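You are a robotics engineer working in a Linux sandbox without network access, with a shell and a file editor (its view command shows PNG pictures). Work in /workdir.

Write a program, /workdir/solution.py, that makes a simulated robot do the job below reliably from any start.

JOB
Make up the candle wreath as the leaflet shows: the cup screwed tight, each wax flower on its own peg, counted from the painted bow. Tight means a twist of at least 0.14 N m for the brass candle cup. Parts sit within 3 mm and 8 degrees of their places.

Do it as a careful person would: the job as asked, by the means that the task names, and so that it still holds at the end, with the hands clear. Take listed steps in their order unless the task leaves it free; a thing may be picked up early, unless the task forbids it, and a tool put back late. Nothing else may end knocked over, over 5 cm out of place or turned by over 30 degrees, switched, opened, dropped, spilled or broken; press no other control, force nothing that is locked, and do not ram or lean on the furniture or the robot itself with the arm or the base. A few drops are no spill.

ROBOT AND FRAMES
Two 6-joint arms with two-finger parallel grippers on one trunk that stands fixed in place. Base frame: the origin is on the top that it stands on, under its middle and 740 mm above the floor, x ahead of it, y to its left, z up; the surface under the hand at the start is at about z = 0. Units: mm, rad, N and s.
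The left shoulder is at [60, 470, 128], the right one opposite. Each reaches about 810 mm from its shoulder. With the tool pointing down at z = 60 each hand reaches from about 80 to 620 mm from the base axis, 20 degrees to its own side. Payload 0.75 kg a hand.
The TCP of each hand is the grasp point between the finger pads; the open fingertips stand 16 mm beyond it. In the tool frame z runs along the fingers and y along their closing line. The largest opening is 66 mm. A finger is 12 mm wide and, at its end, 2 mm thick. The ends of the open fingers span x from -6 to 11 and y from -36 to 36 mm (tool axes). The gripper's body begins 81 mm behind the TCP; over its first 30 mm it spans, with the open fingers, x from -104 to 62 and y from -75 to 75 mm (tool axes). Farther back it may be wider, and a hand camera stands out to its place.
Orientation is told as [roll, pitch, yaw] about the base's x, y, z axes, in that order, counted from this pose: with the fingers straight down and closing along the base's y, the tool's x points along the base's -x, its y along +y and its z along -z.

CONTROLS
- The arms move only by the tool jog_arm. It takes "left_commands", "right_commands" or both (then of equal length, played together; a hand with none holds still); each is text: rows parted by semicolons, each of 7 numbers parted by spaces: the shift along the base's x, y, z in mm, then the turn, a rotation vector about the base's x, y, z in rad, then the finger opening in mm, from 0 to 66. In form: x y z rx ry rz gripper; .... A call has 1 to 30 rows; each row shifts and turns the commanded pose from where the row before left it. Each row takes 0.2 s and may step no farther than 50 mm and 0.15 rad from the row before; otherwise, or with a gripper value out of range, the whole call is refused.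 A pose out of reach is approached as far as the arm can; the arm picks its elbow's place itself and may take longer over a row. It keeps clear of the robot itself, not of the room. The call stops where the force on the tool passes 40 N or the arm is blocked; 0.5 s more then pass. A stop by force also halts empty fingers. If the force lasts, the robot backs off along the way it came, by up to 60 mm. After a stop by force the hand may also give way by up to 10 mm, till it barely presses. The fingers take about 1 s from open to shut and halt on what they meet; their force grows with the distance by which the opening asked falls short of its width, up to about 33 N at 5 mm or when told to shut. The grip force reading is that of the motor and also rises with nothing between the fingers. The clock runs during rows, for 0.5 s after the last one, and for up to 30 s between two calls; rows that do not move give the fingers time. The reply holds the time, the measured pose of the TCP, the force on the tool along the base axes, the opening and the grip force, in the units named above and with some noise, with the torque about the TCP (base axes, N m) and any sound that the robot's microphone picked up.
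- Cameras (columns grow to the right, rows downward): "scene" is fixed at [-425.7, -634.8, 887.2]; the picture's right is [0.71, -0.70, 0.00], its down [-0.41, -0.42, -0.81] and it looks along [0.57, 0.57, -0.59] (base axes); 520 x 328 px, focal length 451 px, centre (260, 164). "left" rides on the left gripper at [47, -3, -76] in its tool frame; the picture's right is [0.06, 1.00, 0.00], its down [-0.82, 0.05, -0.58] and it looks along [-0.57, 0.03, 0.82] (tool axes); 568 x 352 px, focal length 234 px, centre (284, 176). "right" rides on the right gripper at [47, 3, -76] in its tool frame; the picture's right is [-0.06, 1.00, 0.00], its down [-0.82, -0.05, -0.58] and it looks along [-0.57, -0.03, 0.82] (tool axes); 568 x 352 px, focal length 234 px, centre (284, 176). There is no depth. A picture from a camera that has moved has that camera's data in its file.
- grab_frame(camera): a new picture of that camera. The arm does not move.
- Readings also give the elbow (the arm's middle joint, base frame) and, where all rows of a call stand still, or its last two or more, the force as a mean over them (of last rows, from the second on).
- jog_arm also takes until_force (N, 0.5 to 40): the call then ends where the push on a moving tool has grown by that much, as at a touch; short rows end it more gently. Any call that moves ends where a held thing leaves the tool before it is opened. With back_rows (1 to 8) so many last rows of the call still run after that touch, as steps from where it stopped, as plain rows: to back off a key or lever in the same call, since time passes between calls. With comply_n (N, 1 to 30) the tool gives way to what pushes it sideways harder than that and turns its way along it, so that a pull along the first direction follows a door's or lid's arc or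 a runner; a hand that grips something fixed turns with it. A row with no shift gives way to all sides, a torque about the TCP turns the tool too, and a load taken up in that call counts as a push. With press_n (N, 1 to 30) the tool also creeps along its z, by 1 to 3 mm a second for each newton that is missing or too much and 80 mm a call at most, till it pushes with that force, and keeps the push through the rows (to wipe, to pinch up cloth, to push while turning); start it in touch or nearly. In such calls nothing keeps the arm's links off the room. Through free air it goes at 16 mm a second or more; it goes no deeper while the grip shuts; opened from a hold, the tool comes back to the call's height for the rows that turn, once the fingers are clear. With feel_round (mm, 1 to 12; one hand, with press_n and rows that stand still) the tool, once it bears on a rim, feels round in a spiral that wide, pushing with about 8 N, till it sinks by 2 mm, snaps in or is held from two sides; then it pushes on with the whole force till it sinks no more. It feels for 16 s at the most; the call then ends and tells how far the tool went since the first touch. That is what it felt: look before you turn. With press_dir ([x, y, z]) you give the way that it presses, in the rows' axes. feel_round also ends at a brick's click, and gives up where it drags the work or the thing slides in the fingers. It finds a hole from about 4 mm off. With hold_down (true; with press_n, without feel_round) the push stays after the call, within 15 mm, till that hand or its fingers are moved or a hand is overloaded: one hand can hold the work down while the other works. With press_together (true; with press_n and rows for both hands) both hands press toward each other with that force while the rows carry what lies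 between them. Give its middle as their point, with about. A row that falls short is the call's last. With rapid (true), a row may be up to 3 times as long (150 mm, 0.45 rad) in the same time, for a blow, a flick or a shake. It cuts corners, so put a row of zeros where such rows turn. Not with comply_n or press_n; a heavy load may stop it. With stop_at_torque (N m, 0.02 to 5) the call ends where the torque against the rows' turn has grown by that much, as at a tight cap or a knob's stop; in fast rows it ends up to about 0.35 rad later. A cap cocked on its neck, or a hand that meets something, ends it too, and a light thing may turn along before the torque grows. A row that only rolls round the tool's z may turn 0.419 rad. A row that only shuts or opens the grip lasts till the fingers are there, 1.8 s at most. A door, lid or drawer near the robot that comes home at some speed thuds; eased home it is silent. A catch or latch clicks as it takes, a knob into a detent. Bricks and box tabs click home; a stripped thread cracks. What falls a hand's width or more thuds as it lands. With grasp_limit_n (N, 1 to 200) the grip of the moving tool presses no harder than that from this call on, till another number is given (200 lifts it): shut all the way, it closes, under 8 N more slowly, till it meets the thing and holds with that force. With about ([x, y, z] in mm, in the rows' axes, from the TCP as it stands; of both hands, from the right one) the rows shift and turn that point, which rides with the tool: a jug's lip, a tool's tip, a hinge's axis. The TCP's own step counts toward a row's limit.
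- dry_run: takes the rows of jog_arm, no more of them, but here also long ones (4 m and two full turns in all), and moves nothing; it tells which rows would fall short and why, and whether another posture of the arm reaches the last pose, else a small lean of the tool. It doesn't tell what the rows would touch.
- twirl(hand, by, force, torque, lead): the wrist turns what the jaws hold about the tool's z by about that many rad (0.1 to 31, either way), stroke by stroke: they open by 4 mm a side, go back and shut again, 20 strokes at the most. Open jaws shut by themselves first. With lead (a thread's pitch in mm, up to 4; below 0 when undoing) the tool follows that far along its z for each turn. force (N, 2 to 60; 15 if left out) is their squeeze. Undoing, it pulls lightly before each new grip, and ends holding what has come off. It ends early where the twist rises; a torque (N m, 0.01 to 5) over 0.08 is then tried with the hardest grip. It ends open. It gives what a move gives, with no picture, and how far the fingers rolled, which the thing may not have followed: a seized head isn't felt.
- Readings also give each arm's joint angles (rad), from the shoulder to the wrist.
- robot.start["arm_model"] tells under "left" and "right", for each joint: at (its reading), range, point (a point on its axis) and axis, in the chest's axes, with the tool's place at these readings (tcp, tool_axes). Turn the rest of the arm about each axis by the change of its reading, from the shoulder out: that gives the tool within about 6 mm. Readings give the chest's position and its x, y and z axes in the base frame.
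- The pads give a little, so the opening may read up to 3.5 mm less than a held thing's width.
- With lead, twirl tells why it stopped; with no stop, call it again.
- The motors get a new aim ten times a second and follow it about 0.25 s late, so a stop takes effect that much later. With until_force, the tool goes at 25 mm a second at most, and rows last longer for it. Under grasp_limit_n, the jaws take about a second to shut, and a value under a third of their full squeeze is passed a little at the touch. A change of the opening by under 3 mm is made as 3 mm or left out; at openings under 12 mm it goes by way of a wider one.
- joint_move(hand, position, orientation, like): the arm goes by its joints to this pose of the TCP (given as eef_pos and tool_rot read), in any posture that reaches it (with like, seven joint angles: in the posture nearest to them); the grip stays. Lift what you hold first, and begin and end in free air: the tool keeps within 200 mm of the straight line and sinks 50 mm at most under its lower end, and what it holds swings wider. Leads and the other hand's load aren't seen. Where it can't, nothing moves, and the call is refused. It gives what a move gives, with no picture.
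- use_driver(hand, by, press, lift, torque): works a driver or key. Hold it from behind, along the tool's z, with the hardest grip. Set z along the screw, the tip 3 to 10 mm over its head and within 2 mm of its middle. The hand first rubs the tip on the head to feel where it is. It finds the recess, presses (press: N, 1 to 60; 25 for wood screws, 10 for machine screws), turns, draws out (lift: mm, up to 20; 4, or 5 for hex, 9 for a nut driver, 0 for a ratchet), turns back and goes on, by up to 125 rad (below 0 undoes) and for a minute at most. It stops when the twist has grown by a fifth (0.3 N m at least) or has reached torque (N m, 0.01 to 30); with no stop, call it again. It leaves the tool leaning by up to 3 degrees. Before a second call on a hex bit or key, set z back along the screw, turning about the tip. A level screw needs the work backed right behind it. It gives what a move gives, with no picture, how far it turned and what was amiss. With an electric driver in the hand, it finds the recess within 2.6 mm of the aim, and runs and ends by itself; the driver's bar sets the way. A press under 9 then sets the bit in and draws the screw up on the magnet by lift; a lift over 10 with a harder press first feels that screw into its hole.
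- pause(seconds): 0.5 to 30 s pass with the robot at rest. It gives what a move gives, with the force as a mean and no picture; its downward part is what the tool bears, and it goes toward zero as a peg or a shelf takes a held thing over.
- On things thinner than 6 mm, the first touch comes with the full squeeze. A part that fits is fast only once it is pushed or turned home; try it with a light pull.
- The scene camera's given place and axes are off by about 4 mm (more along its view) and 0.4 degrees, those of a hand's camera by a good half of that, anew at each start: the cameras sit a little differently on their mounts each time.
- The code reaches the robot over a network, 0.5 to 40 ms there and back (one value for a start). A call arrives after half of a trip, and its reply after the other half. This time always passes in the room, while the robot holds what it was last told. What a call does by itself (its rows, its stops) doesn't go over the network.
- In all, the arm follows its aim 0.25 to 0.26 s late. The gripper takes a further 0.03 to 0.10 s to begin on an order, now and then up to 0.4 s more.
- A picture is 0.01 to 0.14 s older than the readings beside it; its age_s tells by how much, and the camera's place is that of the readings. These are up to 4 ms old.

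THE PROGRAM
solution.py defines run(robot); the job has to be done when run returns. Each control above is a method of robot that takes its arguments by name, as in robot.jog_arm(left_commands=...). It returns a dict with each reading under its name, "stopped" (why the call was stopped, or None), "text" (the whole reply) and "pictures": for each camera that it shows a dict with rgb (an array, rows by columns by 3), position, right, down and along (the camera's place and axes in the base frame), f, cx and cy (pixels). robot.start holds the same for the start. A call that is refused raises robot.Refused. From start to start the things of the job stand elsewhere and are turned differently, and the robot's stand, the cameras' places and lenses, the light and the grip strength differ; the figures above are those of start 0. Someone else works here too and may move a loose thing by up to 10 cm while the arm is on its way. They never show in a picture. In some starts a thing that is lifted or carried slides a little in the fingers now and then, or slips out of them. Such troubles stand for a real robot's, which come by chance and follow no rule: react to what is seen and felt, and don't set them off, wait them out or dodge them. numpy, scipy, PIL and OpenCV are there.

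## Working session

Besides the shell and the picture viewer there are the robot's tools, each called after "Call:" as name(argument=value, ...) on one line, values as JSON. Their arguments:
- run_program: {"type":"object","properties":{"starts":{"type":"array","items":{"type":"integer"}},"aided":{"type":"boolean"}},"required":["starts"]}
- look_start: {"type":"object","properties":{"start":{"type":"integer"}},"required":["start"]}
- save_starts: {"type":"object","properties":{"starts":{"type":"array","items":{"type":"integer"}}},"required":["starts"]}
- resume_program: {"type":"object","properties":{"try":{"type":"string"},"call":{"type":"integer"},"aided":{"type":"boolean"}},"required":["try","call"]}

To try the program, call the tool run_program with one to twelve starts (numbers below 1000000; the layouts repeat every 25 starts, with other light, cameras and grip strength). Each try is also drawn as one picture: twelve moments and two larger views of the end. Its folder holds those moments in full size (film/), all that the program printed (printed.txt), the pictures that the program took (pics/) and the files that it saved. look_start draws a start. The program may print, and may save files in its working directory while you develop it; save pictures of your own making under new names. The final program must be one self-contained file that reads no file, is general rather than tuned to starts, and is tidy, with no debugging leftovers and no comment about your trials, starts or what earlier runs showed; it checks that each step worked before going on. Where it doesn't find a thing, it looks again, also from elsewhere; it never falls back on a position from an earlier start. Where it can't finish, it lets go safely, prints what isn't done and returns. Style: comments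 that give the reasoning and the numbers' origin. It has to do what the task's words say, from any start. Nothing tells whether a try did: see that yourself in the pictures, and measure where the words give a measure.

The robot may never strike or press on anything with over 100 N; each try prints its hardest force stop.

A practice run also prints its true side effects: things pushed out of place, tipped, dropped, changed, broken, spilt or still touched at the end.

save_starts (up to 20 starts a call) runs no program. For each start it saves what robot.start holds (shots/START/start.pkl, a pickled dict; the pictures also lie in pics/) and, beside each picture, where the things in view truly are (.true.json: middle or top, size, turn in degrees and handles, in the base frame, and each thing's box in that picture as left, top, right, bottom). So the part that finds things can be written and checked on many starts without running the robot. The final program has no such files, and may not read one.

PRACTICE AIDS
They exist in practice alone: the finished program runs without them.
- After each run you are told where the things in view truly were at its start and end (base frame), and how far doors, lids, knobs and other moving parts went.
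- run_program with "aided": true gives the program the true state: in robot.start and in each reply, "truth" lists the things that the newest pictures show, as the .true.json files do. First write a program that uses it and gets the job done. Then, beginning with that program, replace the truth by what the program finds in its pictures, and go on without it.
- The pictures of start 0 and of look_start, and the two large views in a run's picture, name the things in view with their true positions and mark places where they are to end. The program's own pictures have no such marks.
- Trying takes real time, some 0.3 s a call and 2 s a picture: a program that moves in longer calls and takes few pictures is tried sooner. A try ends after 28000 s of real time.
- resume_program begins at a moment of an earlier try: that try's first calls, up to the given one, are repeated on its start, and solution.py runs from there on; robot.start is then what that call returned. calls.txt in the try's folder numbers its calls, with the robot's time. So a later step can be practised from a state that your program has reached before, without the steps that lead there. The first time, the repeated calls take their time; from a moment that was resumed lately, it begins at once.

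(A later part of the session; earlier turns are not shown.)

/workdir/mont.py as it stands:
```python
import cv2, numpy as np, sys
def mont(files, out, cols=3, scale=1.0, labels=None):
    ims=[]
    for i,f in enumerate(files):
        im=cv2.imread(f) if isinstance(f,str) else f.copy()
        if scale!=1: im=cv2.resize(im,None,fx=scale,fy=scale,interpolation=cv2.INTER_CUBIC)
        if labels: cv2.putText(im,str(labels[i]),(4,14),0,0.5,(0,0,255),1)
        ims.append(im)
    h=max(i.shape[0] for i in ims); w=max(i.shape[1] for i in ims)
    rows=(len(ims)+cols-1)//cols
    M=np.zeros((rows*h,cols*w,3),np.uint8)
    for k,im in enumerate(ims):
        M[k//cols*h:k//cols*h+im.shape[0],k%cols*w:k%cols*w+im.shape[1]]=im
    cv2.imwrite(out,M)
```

View /workdir/v/a.png

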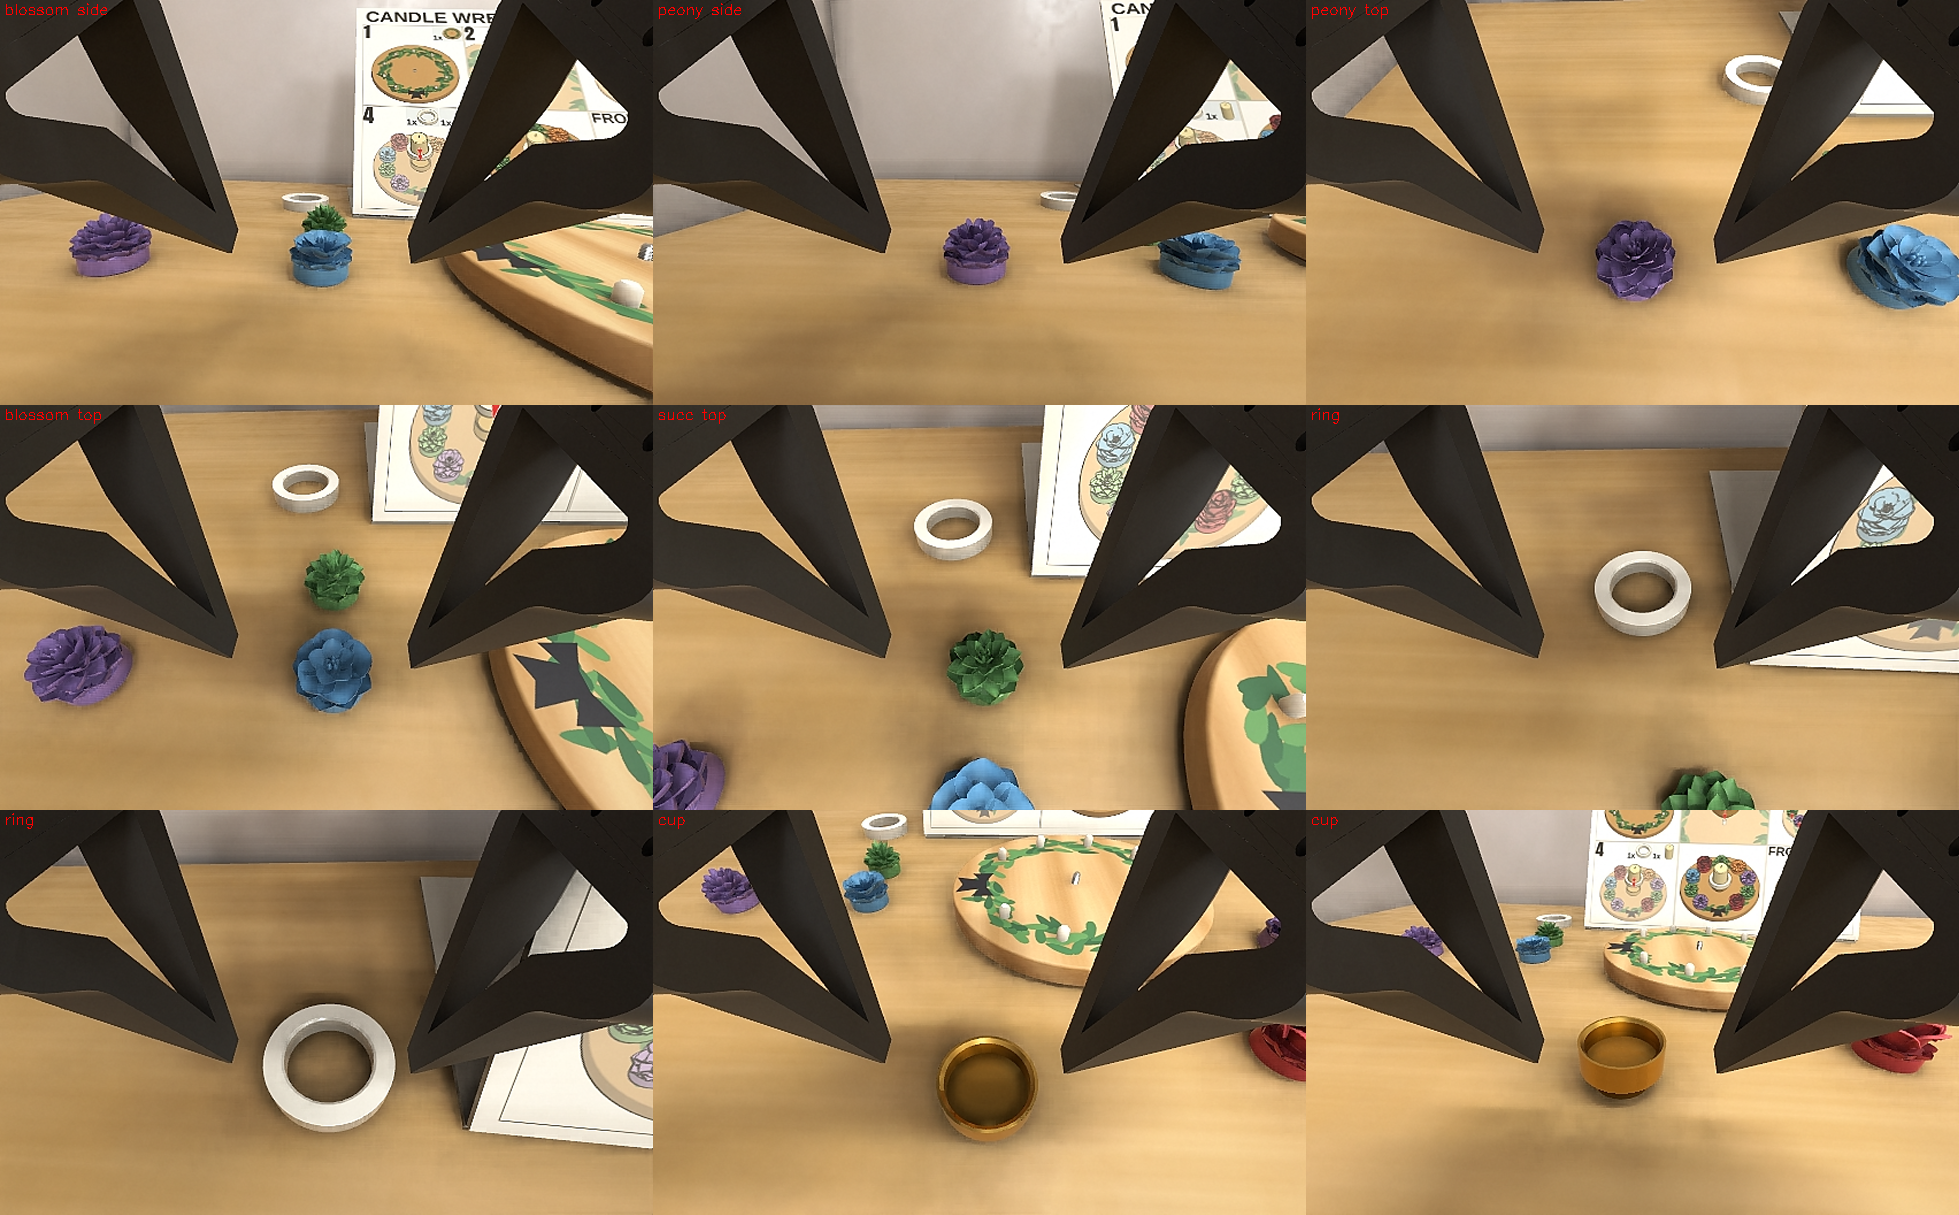

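View /workdir/v/b.png

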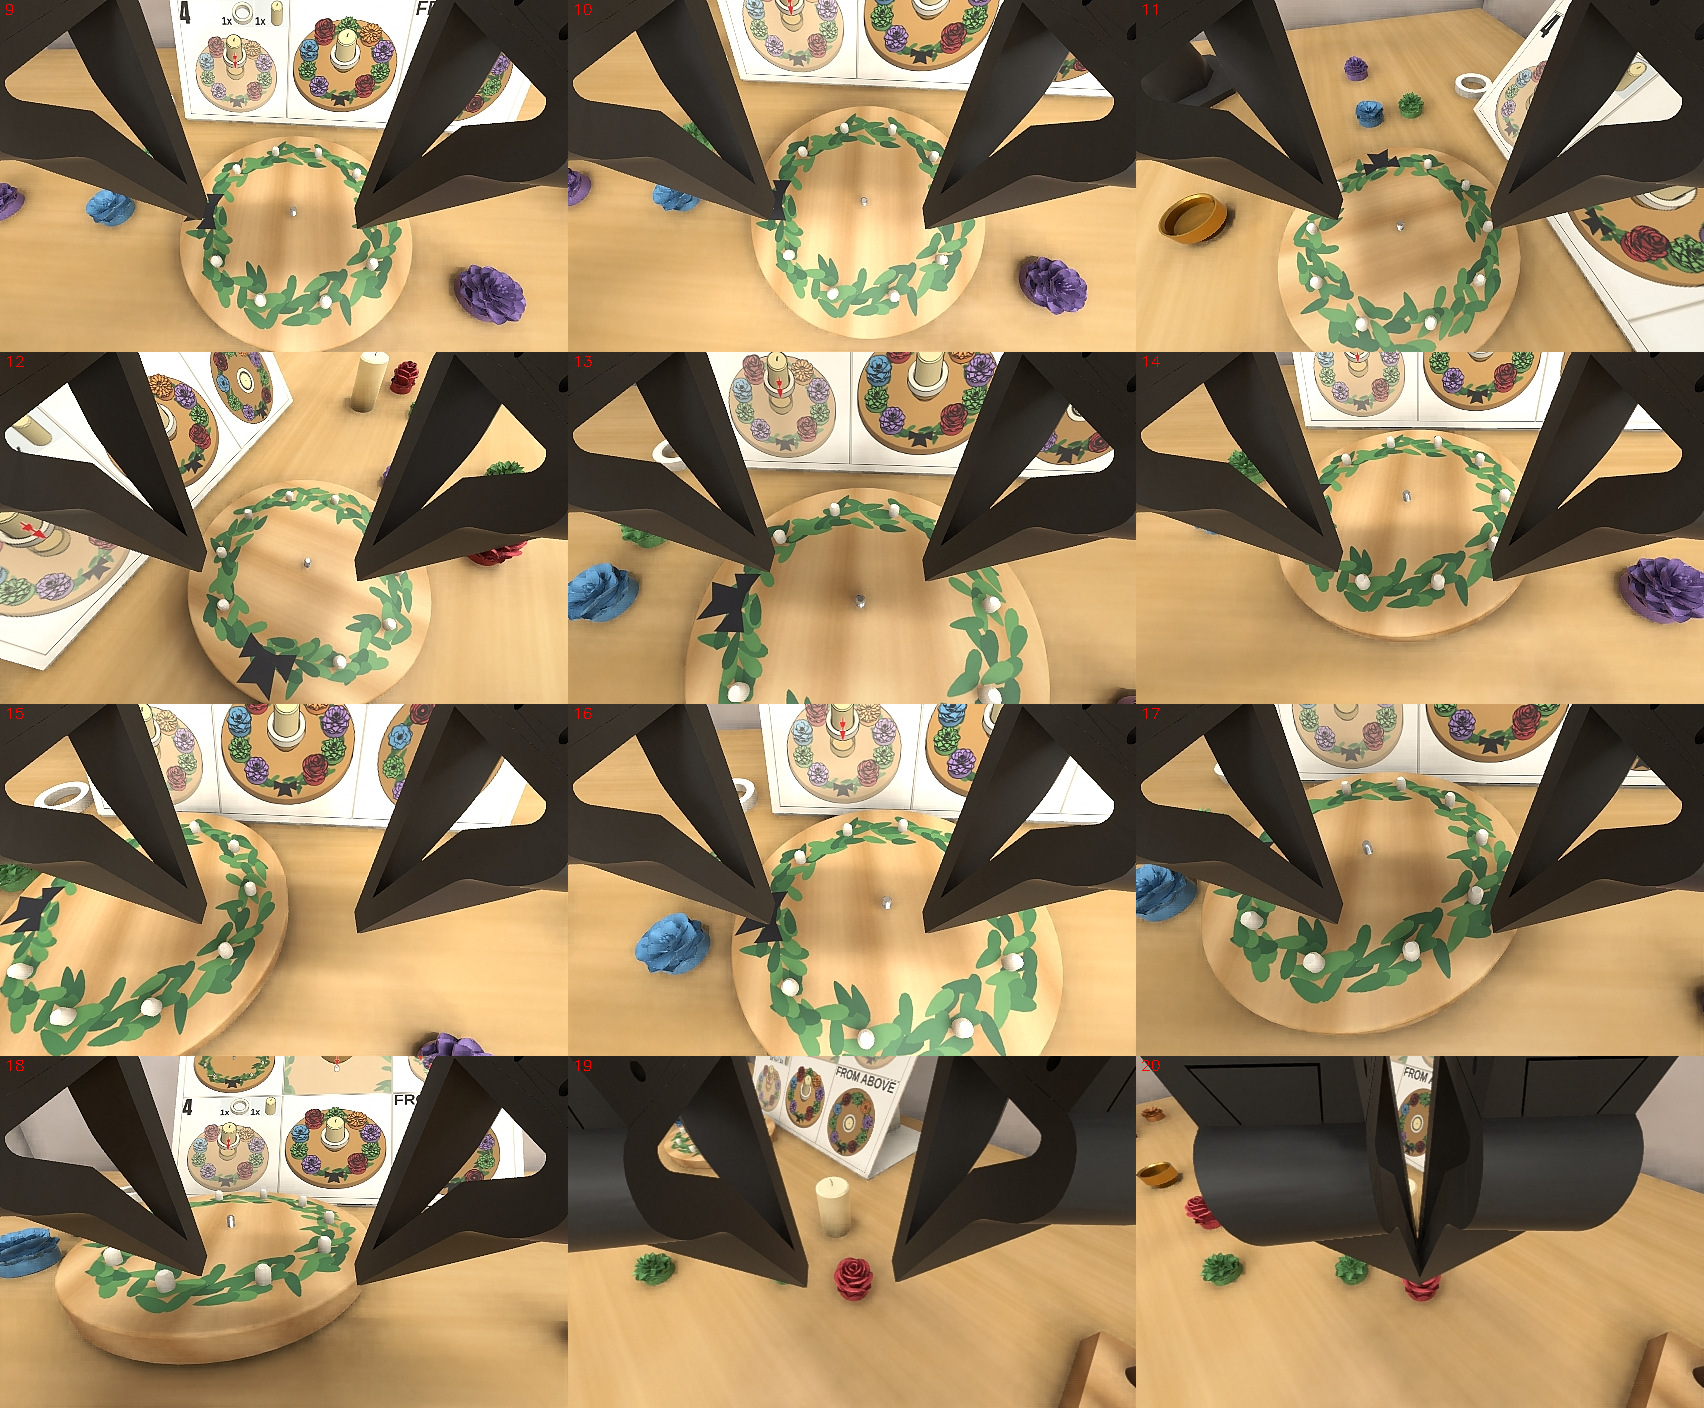

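```bash
cd /workdir; ls runs/004_start0/pics | head -20 | tr '\n' ' '; python3 -c "
from mont import *
import pickle
L=pickle.load(open('runs/004_start0/log.pkl','rb'))
a=L[0]['pic']['rgb']; print(a.dtype,a.mean((0,1)))
import glob
f=sorted(glob.glob('runs/004_start0/pics/*left.png'))
for g in f[:3]: print(g,cv2.imread(g).mean((0,1)))
print(cv2.imread('runs/003_start0/pics/000_left.png').mean((0,1)),cv2.imread('shots/0/pics/000_left.png').mean((0,1)))
r=lambda i:L[i]['pic']['rgb'][::-1,::-1,::-1]
mont([r(18)[110:310,50:350].copy(),r(17)[60:260,150:450].copy(),r(8)[140:290,200:380].copy(),r(1)[160:290,200:380].copy()],'v/a.png',2,3)
"
```

```text
000_left.json 000_left.png 000_right.json 000_right.png 000_scene.json 000_scene.png 006_left.json 006_left.png 008_left.json 008_left.png 011_left.json 011_left.png 014_left.json 014_left.png 016_left.json 016_left.png 018_left.json 018_left.png 020_left.json 020_left.png uint8 [145.76791573 125.61017526  97.65264885]
runs/004_start0/pics/000_left.png [100.41519286 129.36202585 148.92443082]
runs/004_start0/pics/006_left.png [ 97.65264885 125.61017526 145.76791573]
runs/004_start0/pics/008_left.png [ 89.95817161 116.47919334 137.02447783]
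[100.41519286 129.36202585 148.92443082] [100.41519286 129.36202585 148.92443082]
```

View /workdir/v/a.png

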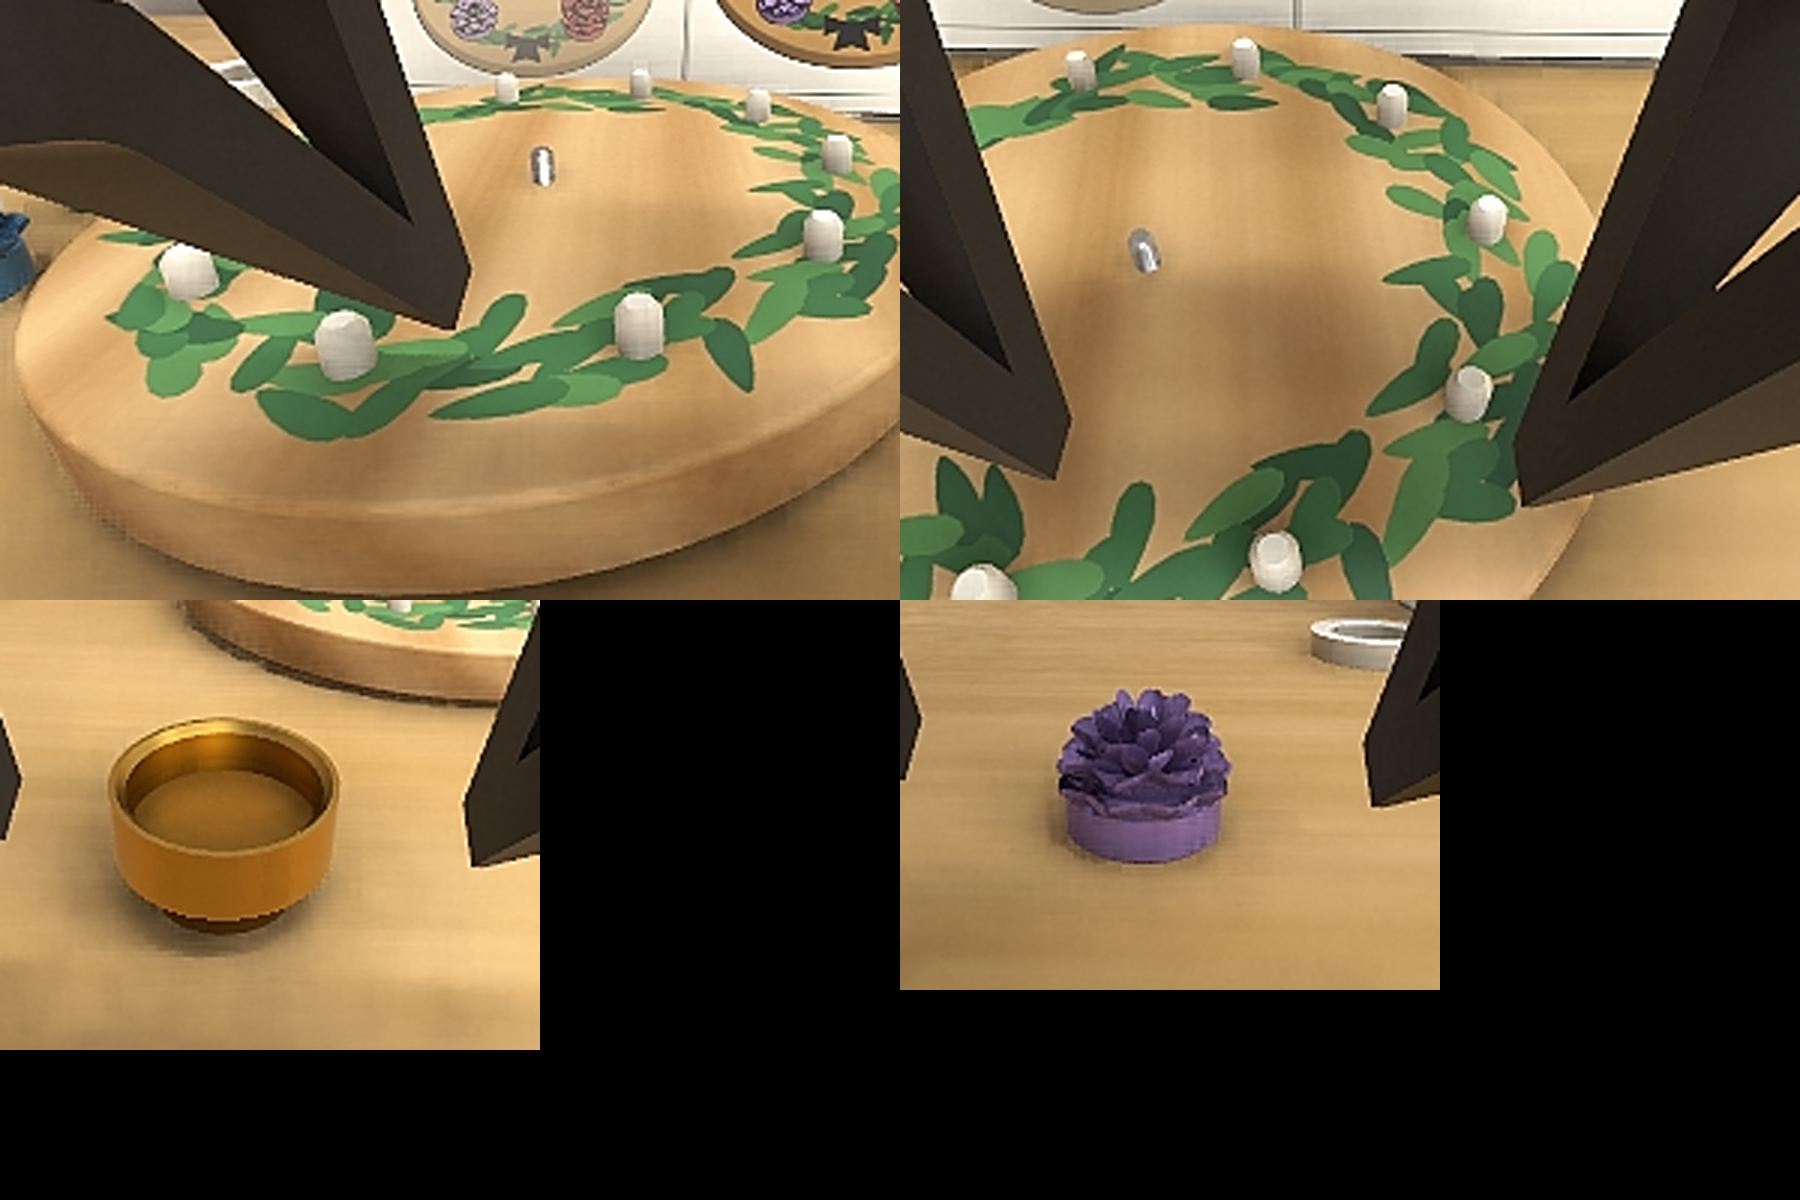

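```bash
cd /workdir; cat > ba.py <<'E'
import pickle, numpy as np, cv2
from scipy.spatial.transform import Rotation as Rot
from scipy.optimize import least_squares
np.set_printoptions(precision=2,suppress=True,linewidth=150)
L=pickle.load(open('runs/004_start0/log.pkl','rb'))
def cam(p):
    R=np.stack([p['right'],p['down'],p['along']],1); u,s,v=np.linalg.svd(R); return u@v,np.array(p['position'])
def proj(R,t,p,X):
    d=(X-t)@R; return np.stack([p['cx']+p['f']*d[...,0]/d[...,2],p['cy']+p['f']*d[...,1]/d[...,2]],-1)-.5
obs=[];views=[]
ang0=np.radians(180+np.arange(-4,5)*34.5)
for i in [9,10,11,12,13,15,16,17,18]:
    l=L[i];p=l['pic'];R,t=cam(p)
    b=[x for x in l['truth'] if 'board' in x['name']][0]
    a=np.radians(b['yaw']-90); Rb=Rot.from_rotvec([0,0,a]).as_matrix(); tb=np.array([*b['centre'][:2],18.])
    Rc=Rb.T@R; tc=Rb.T@(t-tb)
    im=p['rgb'].astype(float); sat=1-im.min(2)/(im.max(2)+1); m=((sat<.22)&(im.max(2)>130)).astype(np.uint8)
    n,lab,st,ce=cv2.connectedComponentsWithStats(m)
    P=np.stack([77*np.cos(ang0),77*np.sin(ang0),np.full(9,4.5)],1)
    q=proj(Rc,tc,p,P); dep=((P-tc)@Rc)[:,2]
    o=[]
    for k in range(9):
        ex=(8*234/dep[k])**2
        c=[j for j in range(1,n) if .65*ex<st[j,4]<1.7*ex and np.linalg.norm(ce[j]-q[k])<20*234/dep[k]]
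        if c:
            j=min(c,key=lambda j:np.linalg.norm(ce[j]-q[k])); o.append((k,ce[j])); 
    print(i,[(k,np.round(c-q[k])) for k,c in o])
    if len(o)>=5:
        obs+= [(len(views),k,c) for k,c in o]; views.append((i,p,Rc,tc,Rb))
def res(x):
    ang=np.radians(180+np.arange(-4,5)*x[0]+0); P=np.stack([x[1]*np.cos(ang),x[1]*np.sin(ang),np.full(9,4.5)],1)
    r=[]
    for v,k,c in obs:
        i,p,Rc,tc,Rb=views[v]; d=x[2+6*v:8+6*v]
        r+=list(proj(Rot.from_rotvec(d[:3]).as_matrix()@Rc,tc+d[3:],p,P[k])-c)
    return np.r_[r,(x[1]-77)*10]
x=np.r_[34.5,77,np.zeros(6*len(views))]
s=least_squares(res,x,loss='soft_l1',f_scale=.5); print(s.x[:2],np.median(np.abs(s.fun)),np.abs(s.fun).max())
for v,(i,p,Rc,tc,Rb) in enumerate(views):
    d=s.x[2+6*v:8+6*v]; print(i,np.degrees(Rb@d[:3]),Rb@d[3:],L[i]['read']['left_eef_pos'],L[i]['read']['left_tool_rot'])
pickle.dump([(i,Rot.from_rotvec(s.x[2+6*v:5+6*v]).as_matrix()@Rc,tc+s.x[5+6*v:8+6*v]) for v,(i,p,Rc,tc,Rb) in enumerate(views)],open('ba0.pkl','wb'))
from mont import mont
ims=[]
u,w=np.meshgrid(np.arange(-115,115,.5),np.arange(115,-115,-.5)); Xg=np.stack([u,w,0*u],-1)
for v,(i,p,Rc,tc,Rb) in enumerate(views):
    d=s.x[2+6*v:8+6*v]; q=proj(Rot.from_rotvec(d[:3]).as_matrix()@Rc,tc+d[3:],p,Xg).astype(np.float32)
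    im=cv2.remap(p['rgb'][...,::-1].copy(),q[...,0],q[...,1],cv2.INTER_CUBIC); cv2.circle(im,(230,230),208,(255,0,0),1); ims.append(im)
mont(ims,'v/a.png',4)
E
python3 ba.py
```

```text
9 [(0, array([1., 1.])), (1, array([ 3., -3.])), (2, array([-0., -6.])), (3, array([-5., -6.])), (5, array([-3., -2.])), (6, array([-1., -2.])), (7, array([ 1., -5.])), (8, array([ 1., -7.]))]
10 [(0, array([-1.,  2.])), (1, array([ 1., -3.])), (2, array([-3., -7.])), (3, array([-7., -6.])), (5, array([-5., -1.])), (6, array([-2., -1.])), (7, array([-0., -4.])), (8, array([-0., -7.]))]
11 [(1, array([6., 2.])), (2, array([ 9., -1.])), (3, array([10., -5.])), (4, array([ 6., -6.])), (5, array([ 4., -4.])), (6, array([ 4., -2.])), (7, array([ 6., -2.])), (8, array([ 7., -3.]))]
12 [(0, array([3., 3.])), (1, array([-3.,  1.])), (4, array([-5.,  6.])), (5, array([-3.,  6.])), (6, array([-2.,  4.])), (7, array([-3.,  0.])), (8, array([-6., -1.]))]
13 [(0, array([3., 7.])), (3, array([-7., -5.])), (4, array([-5.,  0.])), (6, array([2., 0.])), (7, array([ 4., -3.])), (8, array([ 5., -7.]))]
15 [(0, array([-6.,  3.])), (1, array([ 0., -0.])), (2, array([ 0., -3.])), (3, array([-2., -2.])), (4, array([-3., -1.])), (5, array([-2., -1.])), (6, array([-0., -3.]))]
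16 [(0, array([6., 4.])), (1, array([ 8., -2.])), (2, array([ 0., -5.])), (3, array([-4., -1.])), (6, array([5., 0.])), (7, array([ 7., -4.])), (8, array([ 6., -8.]))]
17 [(0, array([0., 2.])), (1, array([ 5., -1.])), (2, array([ 2., -3.])), (3, array([-2., -0.])), (4, array([-0.,  2.])), (5, array([2., 1.])), (6, array([ 4., -2.])), (7, array([ 5., -5.]))]
18 [(0, array([10., -3.])), (1, array([16., -4.])), (2, array([12., -4.])), (3, array([ 7., -3.])), (4, array([ 6., -3.])), (7, array([-5., 12.]))]
[35.5 77. ] 0.13656205261085574 13.332297131164466
9 [ 1.98 -1.32  0.35] [-0.8  -4.49 -2.64] [298.4, 107.8, 139.4] [0.005, -0.014, 0.003]
10 [ 2.56 -1.8   0.24] [-3.4  -5.07 -3.84] [329.3, 108.4, 140.2] [0.007, 0.288, 0.007]
11 [ 2.11 -1.5   0.42] [ 0.66 -4.74 -3.94] [353.8, 61.3, 139.4] [0.01, -0.023, 1.193]
12 [ 2.12 -1.36  0.5 ] [-3.57 -2.58 -1.09] [353.8, 149.7, 133.1] [-0.019, 0.014, -1.195]
13 [ 1.71 -1.59 -0.33] [-2.72 -2.73 -3.04] [352.9, 109.7, 90.2] [0.009, -0.004, -0.005]
15 [ 1.72 -1.11 -0.49] [-3.1  -1.43 -2.14] [351.6, 42.4, 88.2] [0.011, -0.005, 0.002]
16 [ 2.19 -1.1  -0.78] [-0.93 -4.72 -2.34] [353.6, 169.7, 84.3] [0.019, 0.005, 0.004]
17 [ 1.88 -0.77 -0.87] [-1.34 -1.58 -1.58] [326.7, 109.3, 60.2] [0.012, -0.002, -0.005]
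18 [ 0.32  0.74 -0.29] [ 2.02 -3.67  2.79] [298.7, 107.4, 48.3] [0.028, -0.501, -0.01]
```

View /workdir/v/a.png

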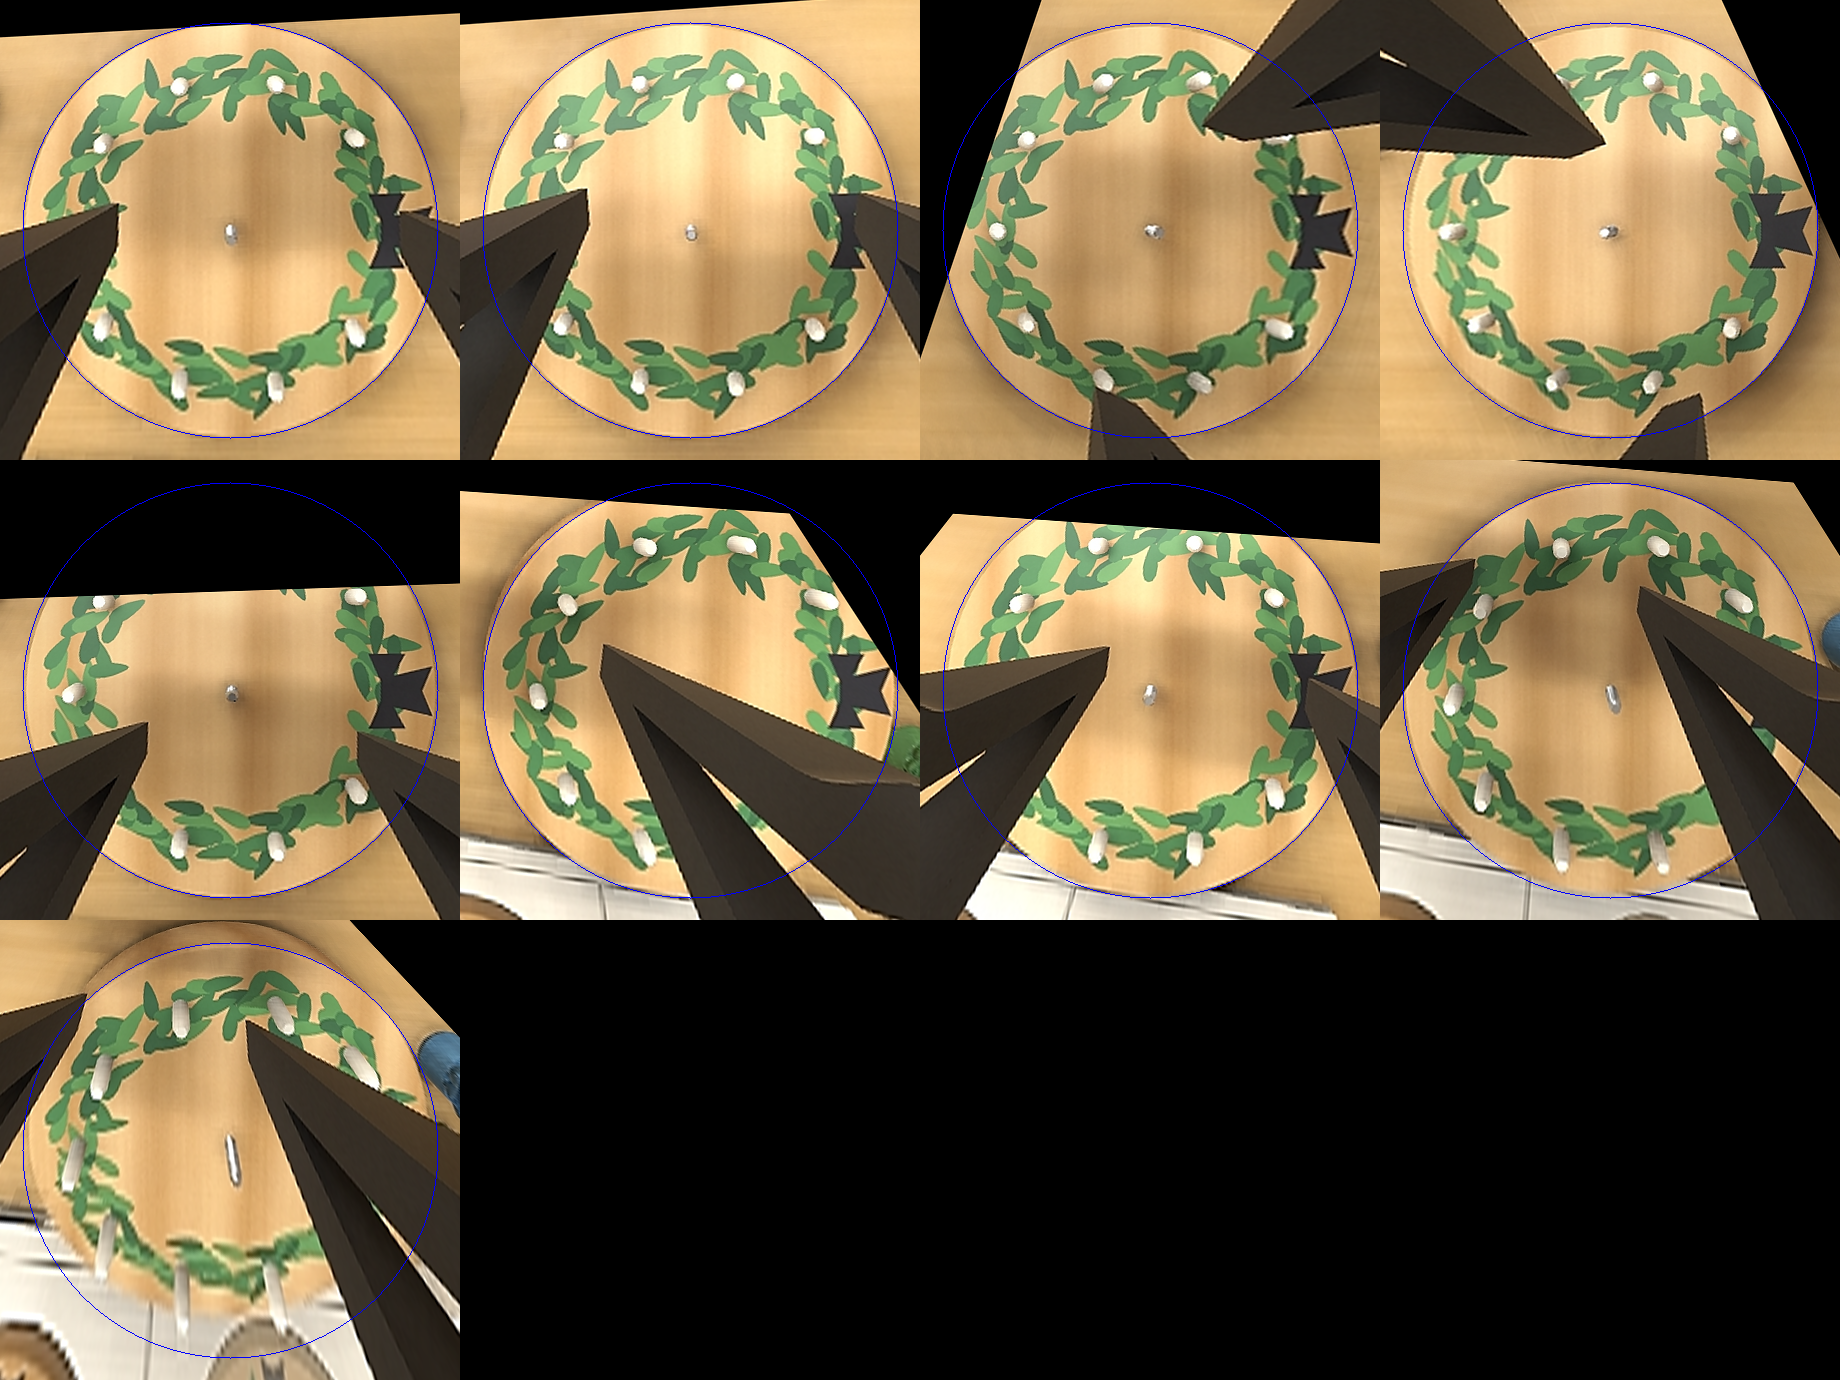

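```bash
cd /workdir; cat > base.py <<'E'
import numpy as np, cv2, pickle
from scipy.spatial.transform import Rotation as Rot
R0=np.diag([-1.,1,-1])
def rmat(rpy): return Rot.from_euler('xyz',rpy).as_matrix()@R0
def yl(yaw,lean): return Rot.from_euler('YZ',[0,0]).as_matrix()@Rot.from_rotvec([0,0,yaw]).as_matrix()@Rot.from_rotvec([0,lean,0]).as_matrix()@R0
class X:
    def __init__(s,robot):
        s.robot=robot; s.r=robot.start; s.log=[]; s.moves=[]
        s.cmd={h:[np.array(robot.start[h+'_eef_pos']),rmat(robot.start[h+'_tool_rot'])] for h in('left','right')}
        s.g={h:66 for h in s.cmd}; s.truth=robot.start.get('truth')
    def rd(s): return {k:v for k,v in s.r.items() if k not in('pictures','truth','text')}
    def move(s,h,p,rpy,g=None,step=40,still=0,quiet=False,**kw):
        if g is not None: s.g[h]=g
        p=np.array(p,float);R=rmat(rpy) if np.ndim(rpy)==1 else rpy
        d=p-s.cmd[h][0]; w=Rot.from_matrix(R@s.cmd[h][1].T).as_rotvec()
        n=int(max(np.ceil(np.linalg.norm(d)/step),np.ceil(np.linalg.norm(w)/.12),1))
        row=' '.join(f'{v:.5f}' for v in [*(d/n),*(w/n),s.g[h]])
        r=s.robot.jog_arm(**{h+'_commands':';'.join([row]*n+[f'0 0 0 0 0 0 {s.g[h]}']*still)},**kw)
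        s.cmd[h]=[p,R]; s.r=r; s.moves.append((h,p,R,s.rd()))
        if not quiet: print(h,p,np.round(Rot.from_matrix(R@R0).as_euler('xyz'),3),'->',r[h+'_eef_pos'],r[h+'_tool_rot'],'F',r[h+'_force'],'w',r[h+'_width'],r['stopped'], r['t'])
        return r
    def pic(s,h,tag=''):
        r=s.robot.grab_frame(camera=h); p=r['pictures'][h]; s.truth=r.get('truth',s.truth)
        s.log.append(dict(tag=tag,hand=h,pic=p,read=s.rd(),truth=r.get('truth')))
        return p
    def save(s): pickle.dump((s.log,s.moves,s.robot.start['arm_model']),open('log.pkl','wb'))
    def find(s,n): return [t for t in s.truth if n in t['name']]
E
cat base.py > solution.py; cat >> solution.py <<'E'
def run(robot):
    x=X(robot); rng=np.random.default_rng(1)
    x.move('right',[200,-420,300],[0,0,0],quiet=True)
    x.move('left',[200,420,300],[0,0,0],quiet=True)
    x.pic('scene')
    for h,sy in (('left',1),('right',-1)):
        sh=np.array([60,470*sy,128.])
        b=np.array(x.find('board')[0]['centre'])
        x.move(h,[b[0]-70,sy*max(sy*b[1],30),170],[0,0,0],quiet=True)
        k=0
        for it in range(2000):
            b=np.array(x.find('board')[0]['centre'])
            yaw=rng.uniform(-1.5,1.5)-sy*.6; lean=rng.uniform(-.4,.3); z=rng.uniform(100,170)
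            R=yl(yaw,lean); p=np.array([b[0],b[1],18])-R[:,2]*(z-18)/-R[2,2]*rng.uniform(.8,1.)+R[:,0]*rng.uniform(0,60)+R[:,1]*rng.uniform(-30,30)
            if p[2]<105 or p[0]>b[0]+10 or np.hypot(*p[:2])<190: continue
            if np.linalg.norm(p-R[:,2]*200-sh)>585: continue
            x.move(h,p,R,quiet=True); x.pic(h,'board'); k+=1
            if k==16: break
        # small steps
        p=np.array([250,sy*60,130.]); x.move(h,p,[0,0,0])
        for d in [(1,0,0)]*10+[(-1,0,0)]*12+[(0,0,-2)]*8+[(0,0,2)]*8:
            p=p+d; x.move(h,p,[0,0,0],quiet=True)
        x.move(h,[200,420*sy,300],[0,0,0],quiet=True)
    x.save()
E
```

```text
(no output)
```

Call:
run_program(starts=[1,7,18], aided=true)

```text
start 1: the program ran to its end; ended at 160 s after 149 calls; force stops 0; side effects: none; picture: runs/005_start1/film.png
truly, at the start (base frame, mm): wreath board middle [272.0, 52.0, 15.0], turned -98.0 degrees; wreath rose middle [320.0, 316.0, 20.0], turned 145.0 degrees; wreath succulent middle [34.0, -188.0, 15.0], turned -150.0 degrees; wreath peony middle [345.0, -358.0, 16.0], turned 94.0 degrees; wreath daisy middle [356.0, 226.0, 10.0], turned 39.0 degrees; wreath succulent middle [277.0, 414.0, 15.0], turned -156.0 degrees; wreath rose middle [260.0, -200.0, 20.0], turned 79.0 degrees; wreath blossom middle [72.0, 148.0, 12.0], turned -50.0 degrees; wreath succulent middle [114.0, 83.0, 15.0], turned 107.0 degrees; wreath peony middle [236.0, 253.0, 16.0], turned 69.0 degrees; pillar candle middle [167.0, -126.0, 39.0], turned -8.0 degrees; china drip ring middle [422.0, 435.0, 6.0], turned 177.0 degrees; brass candle cup middle [343.0, -131.0, 13.0], turned 13.0 degrees; candle wreath leaflet middle [529.0, 135.0, 133.0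], turned -97.0 degrees; tall upright middle [365.0, -537.0, 107.0], turned -90.0 degrees; short upright middle [315.0, -537.0, 65.0], turned -90.0 degrees
truly, at the end (base frame, mm): wreath board middle [272.0, 52.0, 15.0], turned -98.0 degrees; wreath rose middle [320.0, 316.0, 20.0], turned 145.0 degrees; wreath succulent middle [34.0, -188.0, 15.0], turned -150.0 degrees; wreath peony middle [345.0, -358.0, 16.0], turned 94.0 degrees; wreath daisy middle [356.0, 226.0, 10.0], turned 39.0 degrees; wreath succulent middle [277.0, 414.0, 15.0], turned -156.0 degrees; wreath rose middle [260.0, -200.0, 20.0], turned 79.0 degrees; wreath blossom middle [72.0, 148.0, 12.0], turned -50.0 degrees; wreath succulent middle [114.0, 83.0, 15.0], turned 107.0 degrees; wreath peony middle [236.0, 253.0, 16.0], turned 69.0 degrees; pillar candle middle [167.0, -126.0, 39.0], turned -8.0 degrees; china drip ring middle [422.0, 435.0, 6.0], turned 177.0 degrees; brass candle cup middle [343.0, -131.0, 13.0], turned 13.0 degrees; tall upright middle [365.0, -537.0, 107.0], turned -90.0 degrees; short upright middle [315.0, -537.0, 65.0], turned -90.0 degrees; header sign middle [190.0, -550.0, 31.0], turned -90.0 degrees
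left [250.  60. 130.] [0. 0. 0.] -> [252.8, 63.0, 137.1] [-0.012, -0.004, 0.007] F [0.6, 0.2, 3.0] w 66.0 None 51.5
right [250. -60. 130.] [0. 0. 0.] -> [252.8, -62.1, 125.3] [-0.021, -0.007, -0.007] F [3.9, 9.2, 0.0] w 66.0 None 128.1

start 7: the program ran to its end; ended at 151 s after 149 calls; force stops 0; side effects: none; picture: runs/005_start7/film.png
truly, at the start (base frame, mm): wreath board middle [308.0, 8.0, 15.0], turned -88.0 degrees; wreath rose middle [147.0, 35.0, 20.0], turned -126.0 degrees; wreath succulent middle [348.0, -237.0, 15.0], turned 86.0 degrees; wreath peony middle [247.0, -161.0, 16.0], turned 34.0 degrees; wreath daisy middle [235.0, 215.0, 10.0], turned -41.0 degrees; wreath succulent middle [352.0, 160.0, 15.0], turned 49.0 degrees; wreath rose middle [77.0, -158.0, 20.0], turned 20.0 degrees; wreath blossom middle [107.0, 115.0, 12.0], turned -2.0 degrees; wreath succulent middle [208.0, -268.0, 15.0], turned 149.0 degrees; wreath peony middle [127.0, 310.0, 16.0], turned -68.0 degrees; pillar candle middle [464.0, 51.0, 39.0], turned -28.0 degrees; china drip ring middle [510.0, 382.0, 6.0], turned 122.0 degrees; brass candle cup middle [464.0, -291.0, 13.0], turned -164.0 degrees; candle wreath leaflet middle [607.0, -40.0, 133.0], turned -89.0 degrees; tall upright middle [415.0, -587.0, 107.0], turned -90.0 degrees; short upright middle [365.0, -587.0, 65.0], turned -90.0 degrees
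truly, at the end (base frame, mm): wreath board middle [308.0, 8.0, 15.0], turned -88.0 degrees; wreath rose middle [147.0, 35.0, 20.0], turned -126.0 degrees; wreath succulent middle [348.0, -237.0, 15.0], turned 86.0 degrees; wreath peony middle [247.0, -161.0, 16.0], turned 34.0 degrees; wreath daisy middle [235.0, 215.0, 10.0], turned -41.0 degrees; wreath succulent middle [352.0, 160.0, 15.0], turned 49.0 degrees; wreath rose middle [77.0, -158.0, 20.0], turned 20.0 degrees; wreath blossom middle [107.0, 115.0, 12.0], turned -2.0 degrees; wreath succulent middle [208.0, -268.0, 15.0], turned 149.0 degrees; wreath peony middle [127.0, 310.0, 16.0], turned -68.0 degrees; pillar candle middle [464.0, 51.0, 39.0], turned -28.0 degrees; china drip ring middle [510.0, 382.0, 6.0], turned 122.0 degrees; brass candle cup middle [464.0, -291.0, 13.0], turned -164.0 degrees; header sign middle [240.0, -600.0, 31.0], turned -90.0 degrees; tall upright middle [415.0, -587.0, 107.0], turned -90.0 degrees; sign rest middle [240.0, -600.0, 8.0], turned -90.0 degrees
left [250.  60. 130.] [0. 0. 0.] -> [261.5, 38.1, 119.8] [0.039, -0.087, -0.234] F [4.9, -10.6, 0.5] w 65.9 None 46.2
right [250. -60. 130.] [0. 0. 0.] -> [250.7, -58.2, 125.1] [-0.02, 0.003, -0.004] F [4.7, 9.9, 0.7] w 65.9 None 120.8

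start 18: the program ran to its end; ended at 146 s after 149 calls; force stops 0; side effects: none; picture: runs/005_start18/film.png
truly, at the start (base frame, mm): wreath board middle [310.0, -46.0, 15.0], turned 8.0 degrees; wreath rose middle [334.0, 297.0, 20.0], turned -5.0 degrees; wreath succulent middle [234.0, -229.0, 15.0], turned 44.0 degrees; wreath peony middle [138.0, -194.0, 16.0], turned -128.0 degrees; wreath daisy middle [474.0, 318.0, 10.0], turned -4.0 degrees; wreath rose middle [354.0, -229.0, 20.0], turned 94.0 degrees; wreath blossom middle [105.0, 281.0, 12.0], turned 126.0 degrees; wreath succulent middle [234.0, -406.0, 15.0], turned -144.0 degrees; wreath peony middle [395.0, 127.0, 16.0], turned 16.0 degrees; pillar candle middle [133.0, 30.0, 39.0], turned 53.0 degrees; china drip ring middle [301.0, 165.0, 6.0], turned -106.0 degrees; brass candle cup middle [148.0, -347.0, 13.0], turned -130.0 degrees; tall upright middle [415.0, -587.0, 107.0], turned -90.0 degrees; candle wreath leaflet middle [580.0, 8.0, 133.0], turned -95.0 degrees; short upright middle [365.0, -587.0, 65.0], turned -90.0 degrees; tall upright middle [415.0, -643.0, 107.0], turned -90.0 degrees
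truly, at the end (base frame, mm): wreath board middle [310.0, -46.0, 15.0], turned 8.0 degrees; wreath succulent middle [234.0, -229.0, 15.0], turned 44.0 degrees; wreath peony middle [138.0, -194.0, 16.0], turned -128.0 degrees; wreath daisy middle [474.0, 318.0, 10.0], turned -4.0 degrees; wreath rose middle [354.0, -229.0, 20.0], turned 94.0 degrees; wreath blossom middle [105.0, 281.0, 12.0], turned 126.0 degrees; wreath succulent middle [234.0, -406.0, 15.0], turned -144.0 degrees; wreath peony middle [395.0, 127.0, 16.0], turned 16.0 degrees; pillar candle middle [133.0, 30.0, 39.0], turned 53.0 degrees; china drip ring middle [301.0, 165.0, 6.0], turned -106.0 degrees; brass candle cup middle [148.0, -347.0, 13.0], turned -130.0 degrees; header sign middle [240.0, -600.0, 31.0], turned -90.0 degrees; short upright middle [365.0, -587.0, 65.0], turned -90.0 degrees; tall upright middle [415.0, -587.0, 107.0], turned -90.0 degrees; sign rest middle [240.0, -600.0, 8.0], turned -90.0 degrees; short upright middle [365.0, -643.0, 65.0], turned -90.0 degrees
left [250.  60. 130.] [0. 0. 0.] -> [222.9, 32.0, 155.4] [0.065, -0.061, -0.815] F [4.9, -10.8, 0.9] w 66.0 None 38.4
right [250. -60. 130.] [0. 0. 0.] -> [252.3, -59.2, 120.1] [-0.028, 0.0, -0.009] F [3.1, 6.2, -1.4] w 66.0 None 115.1
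```

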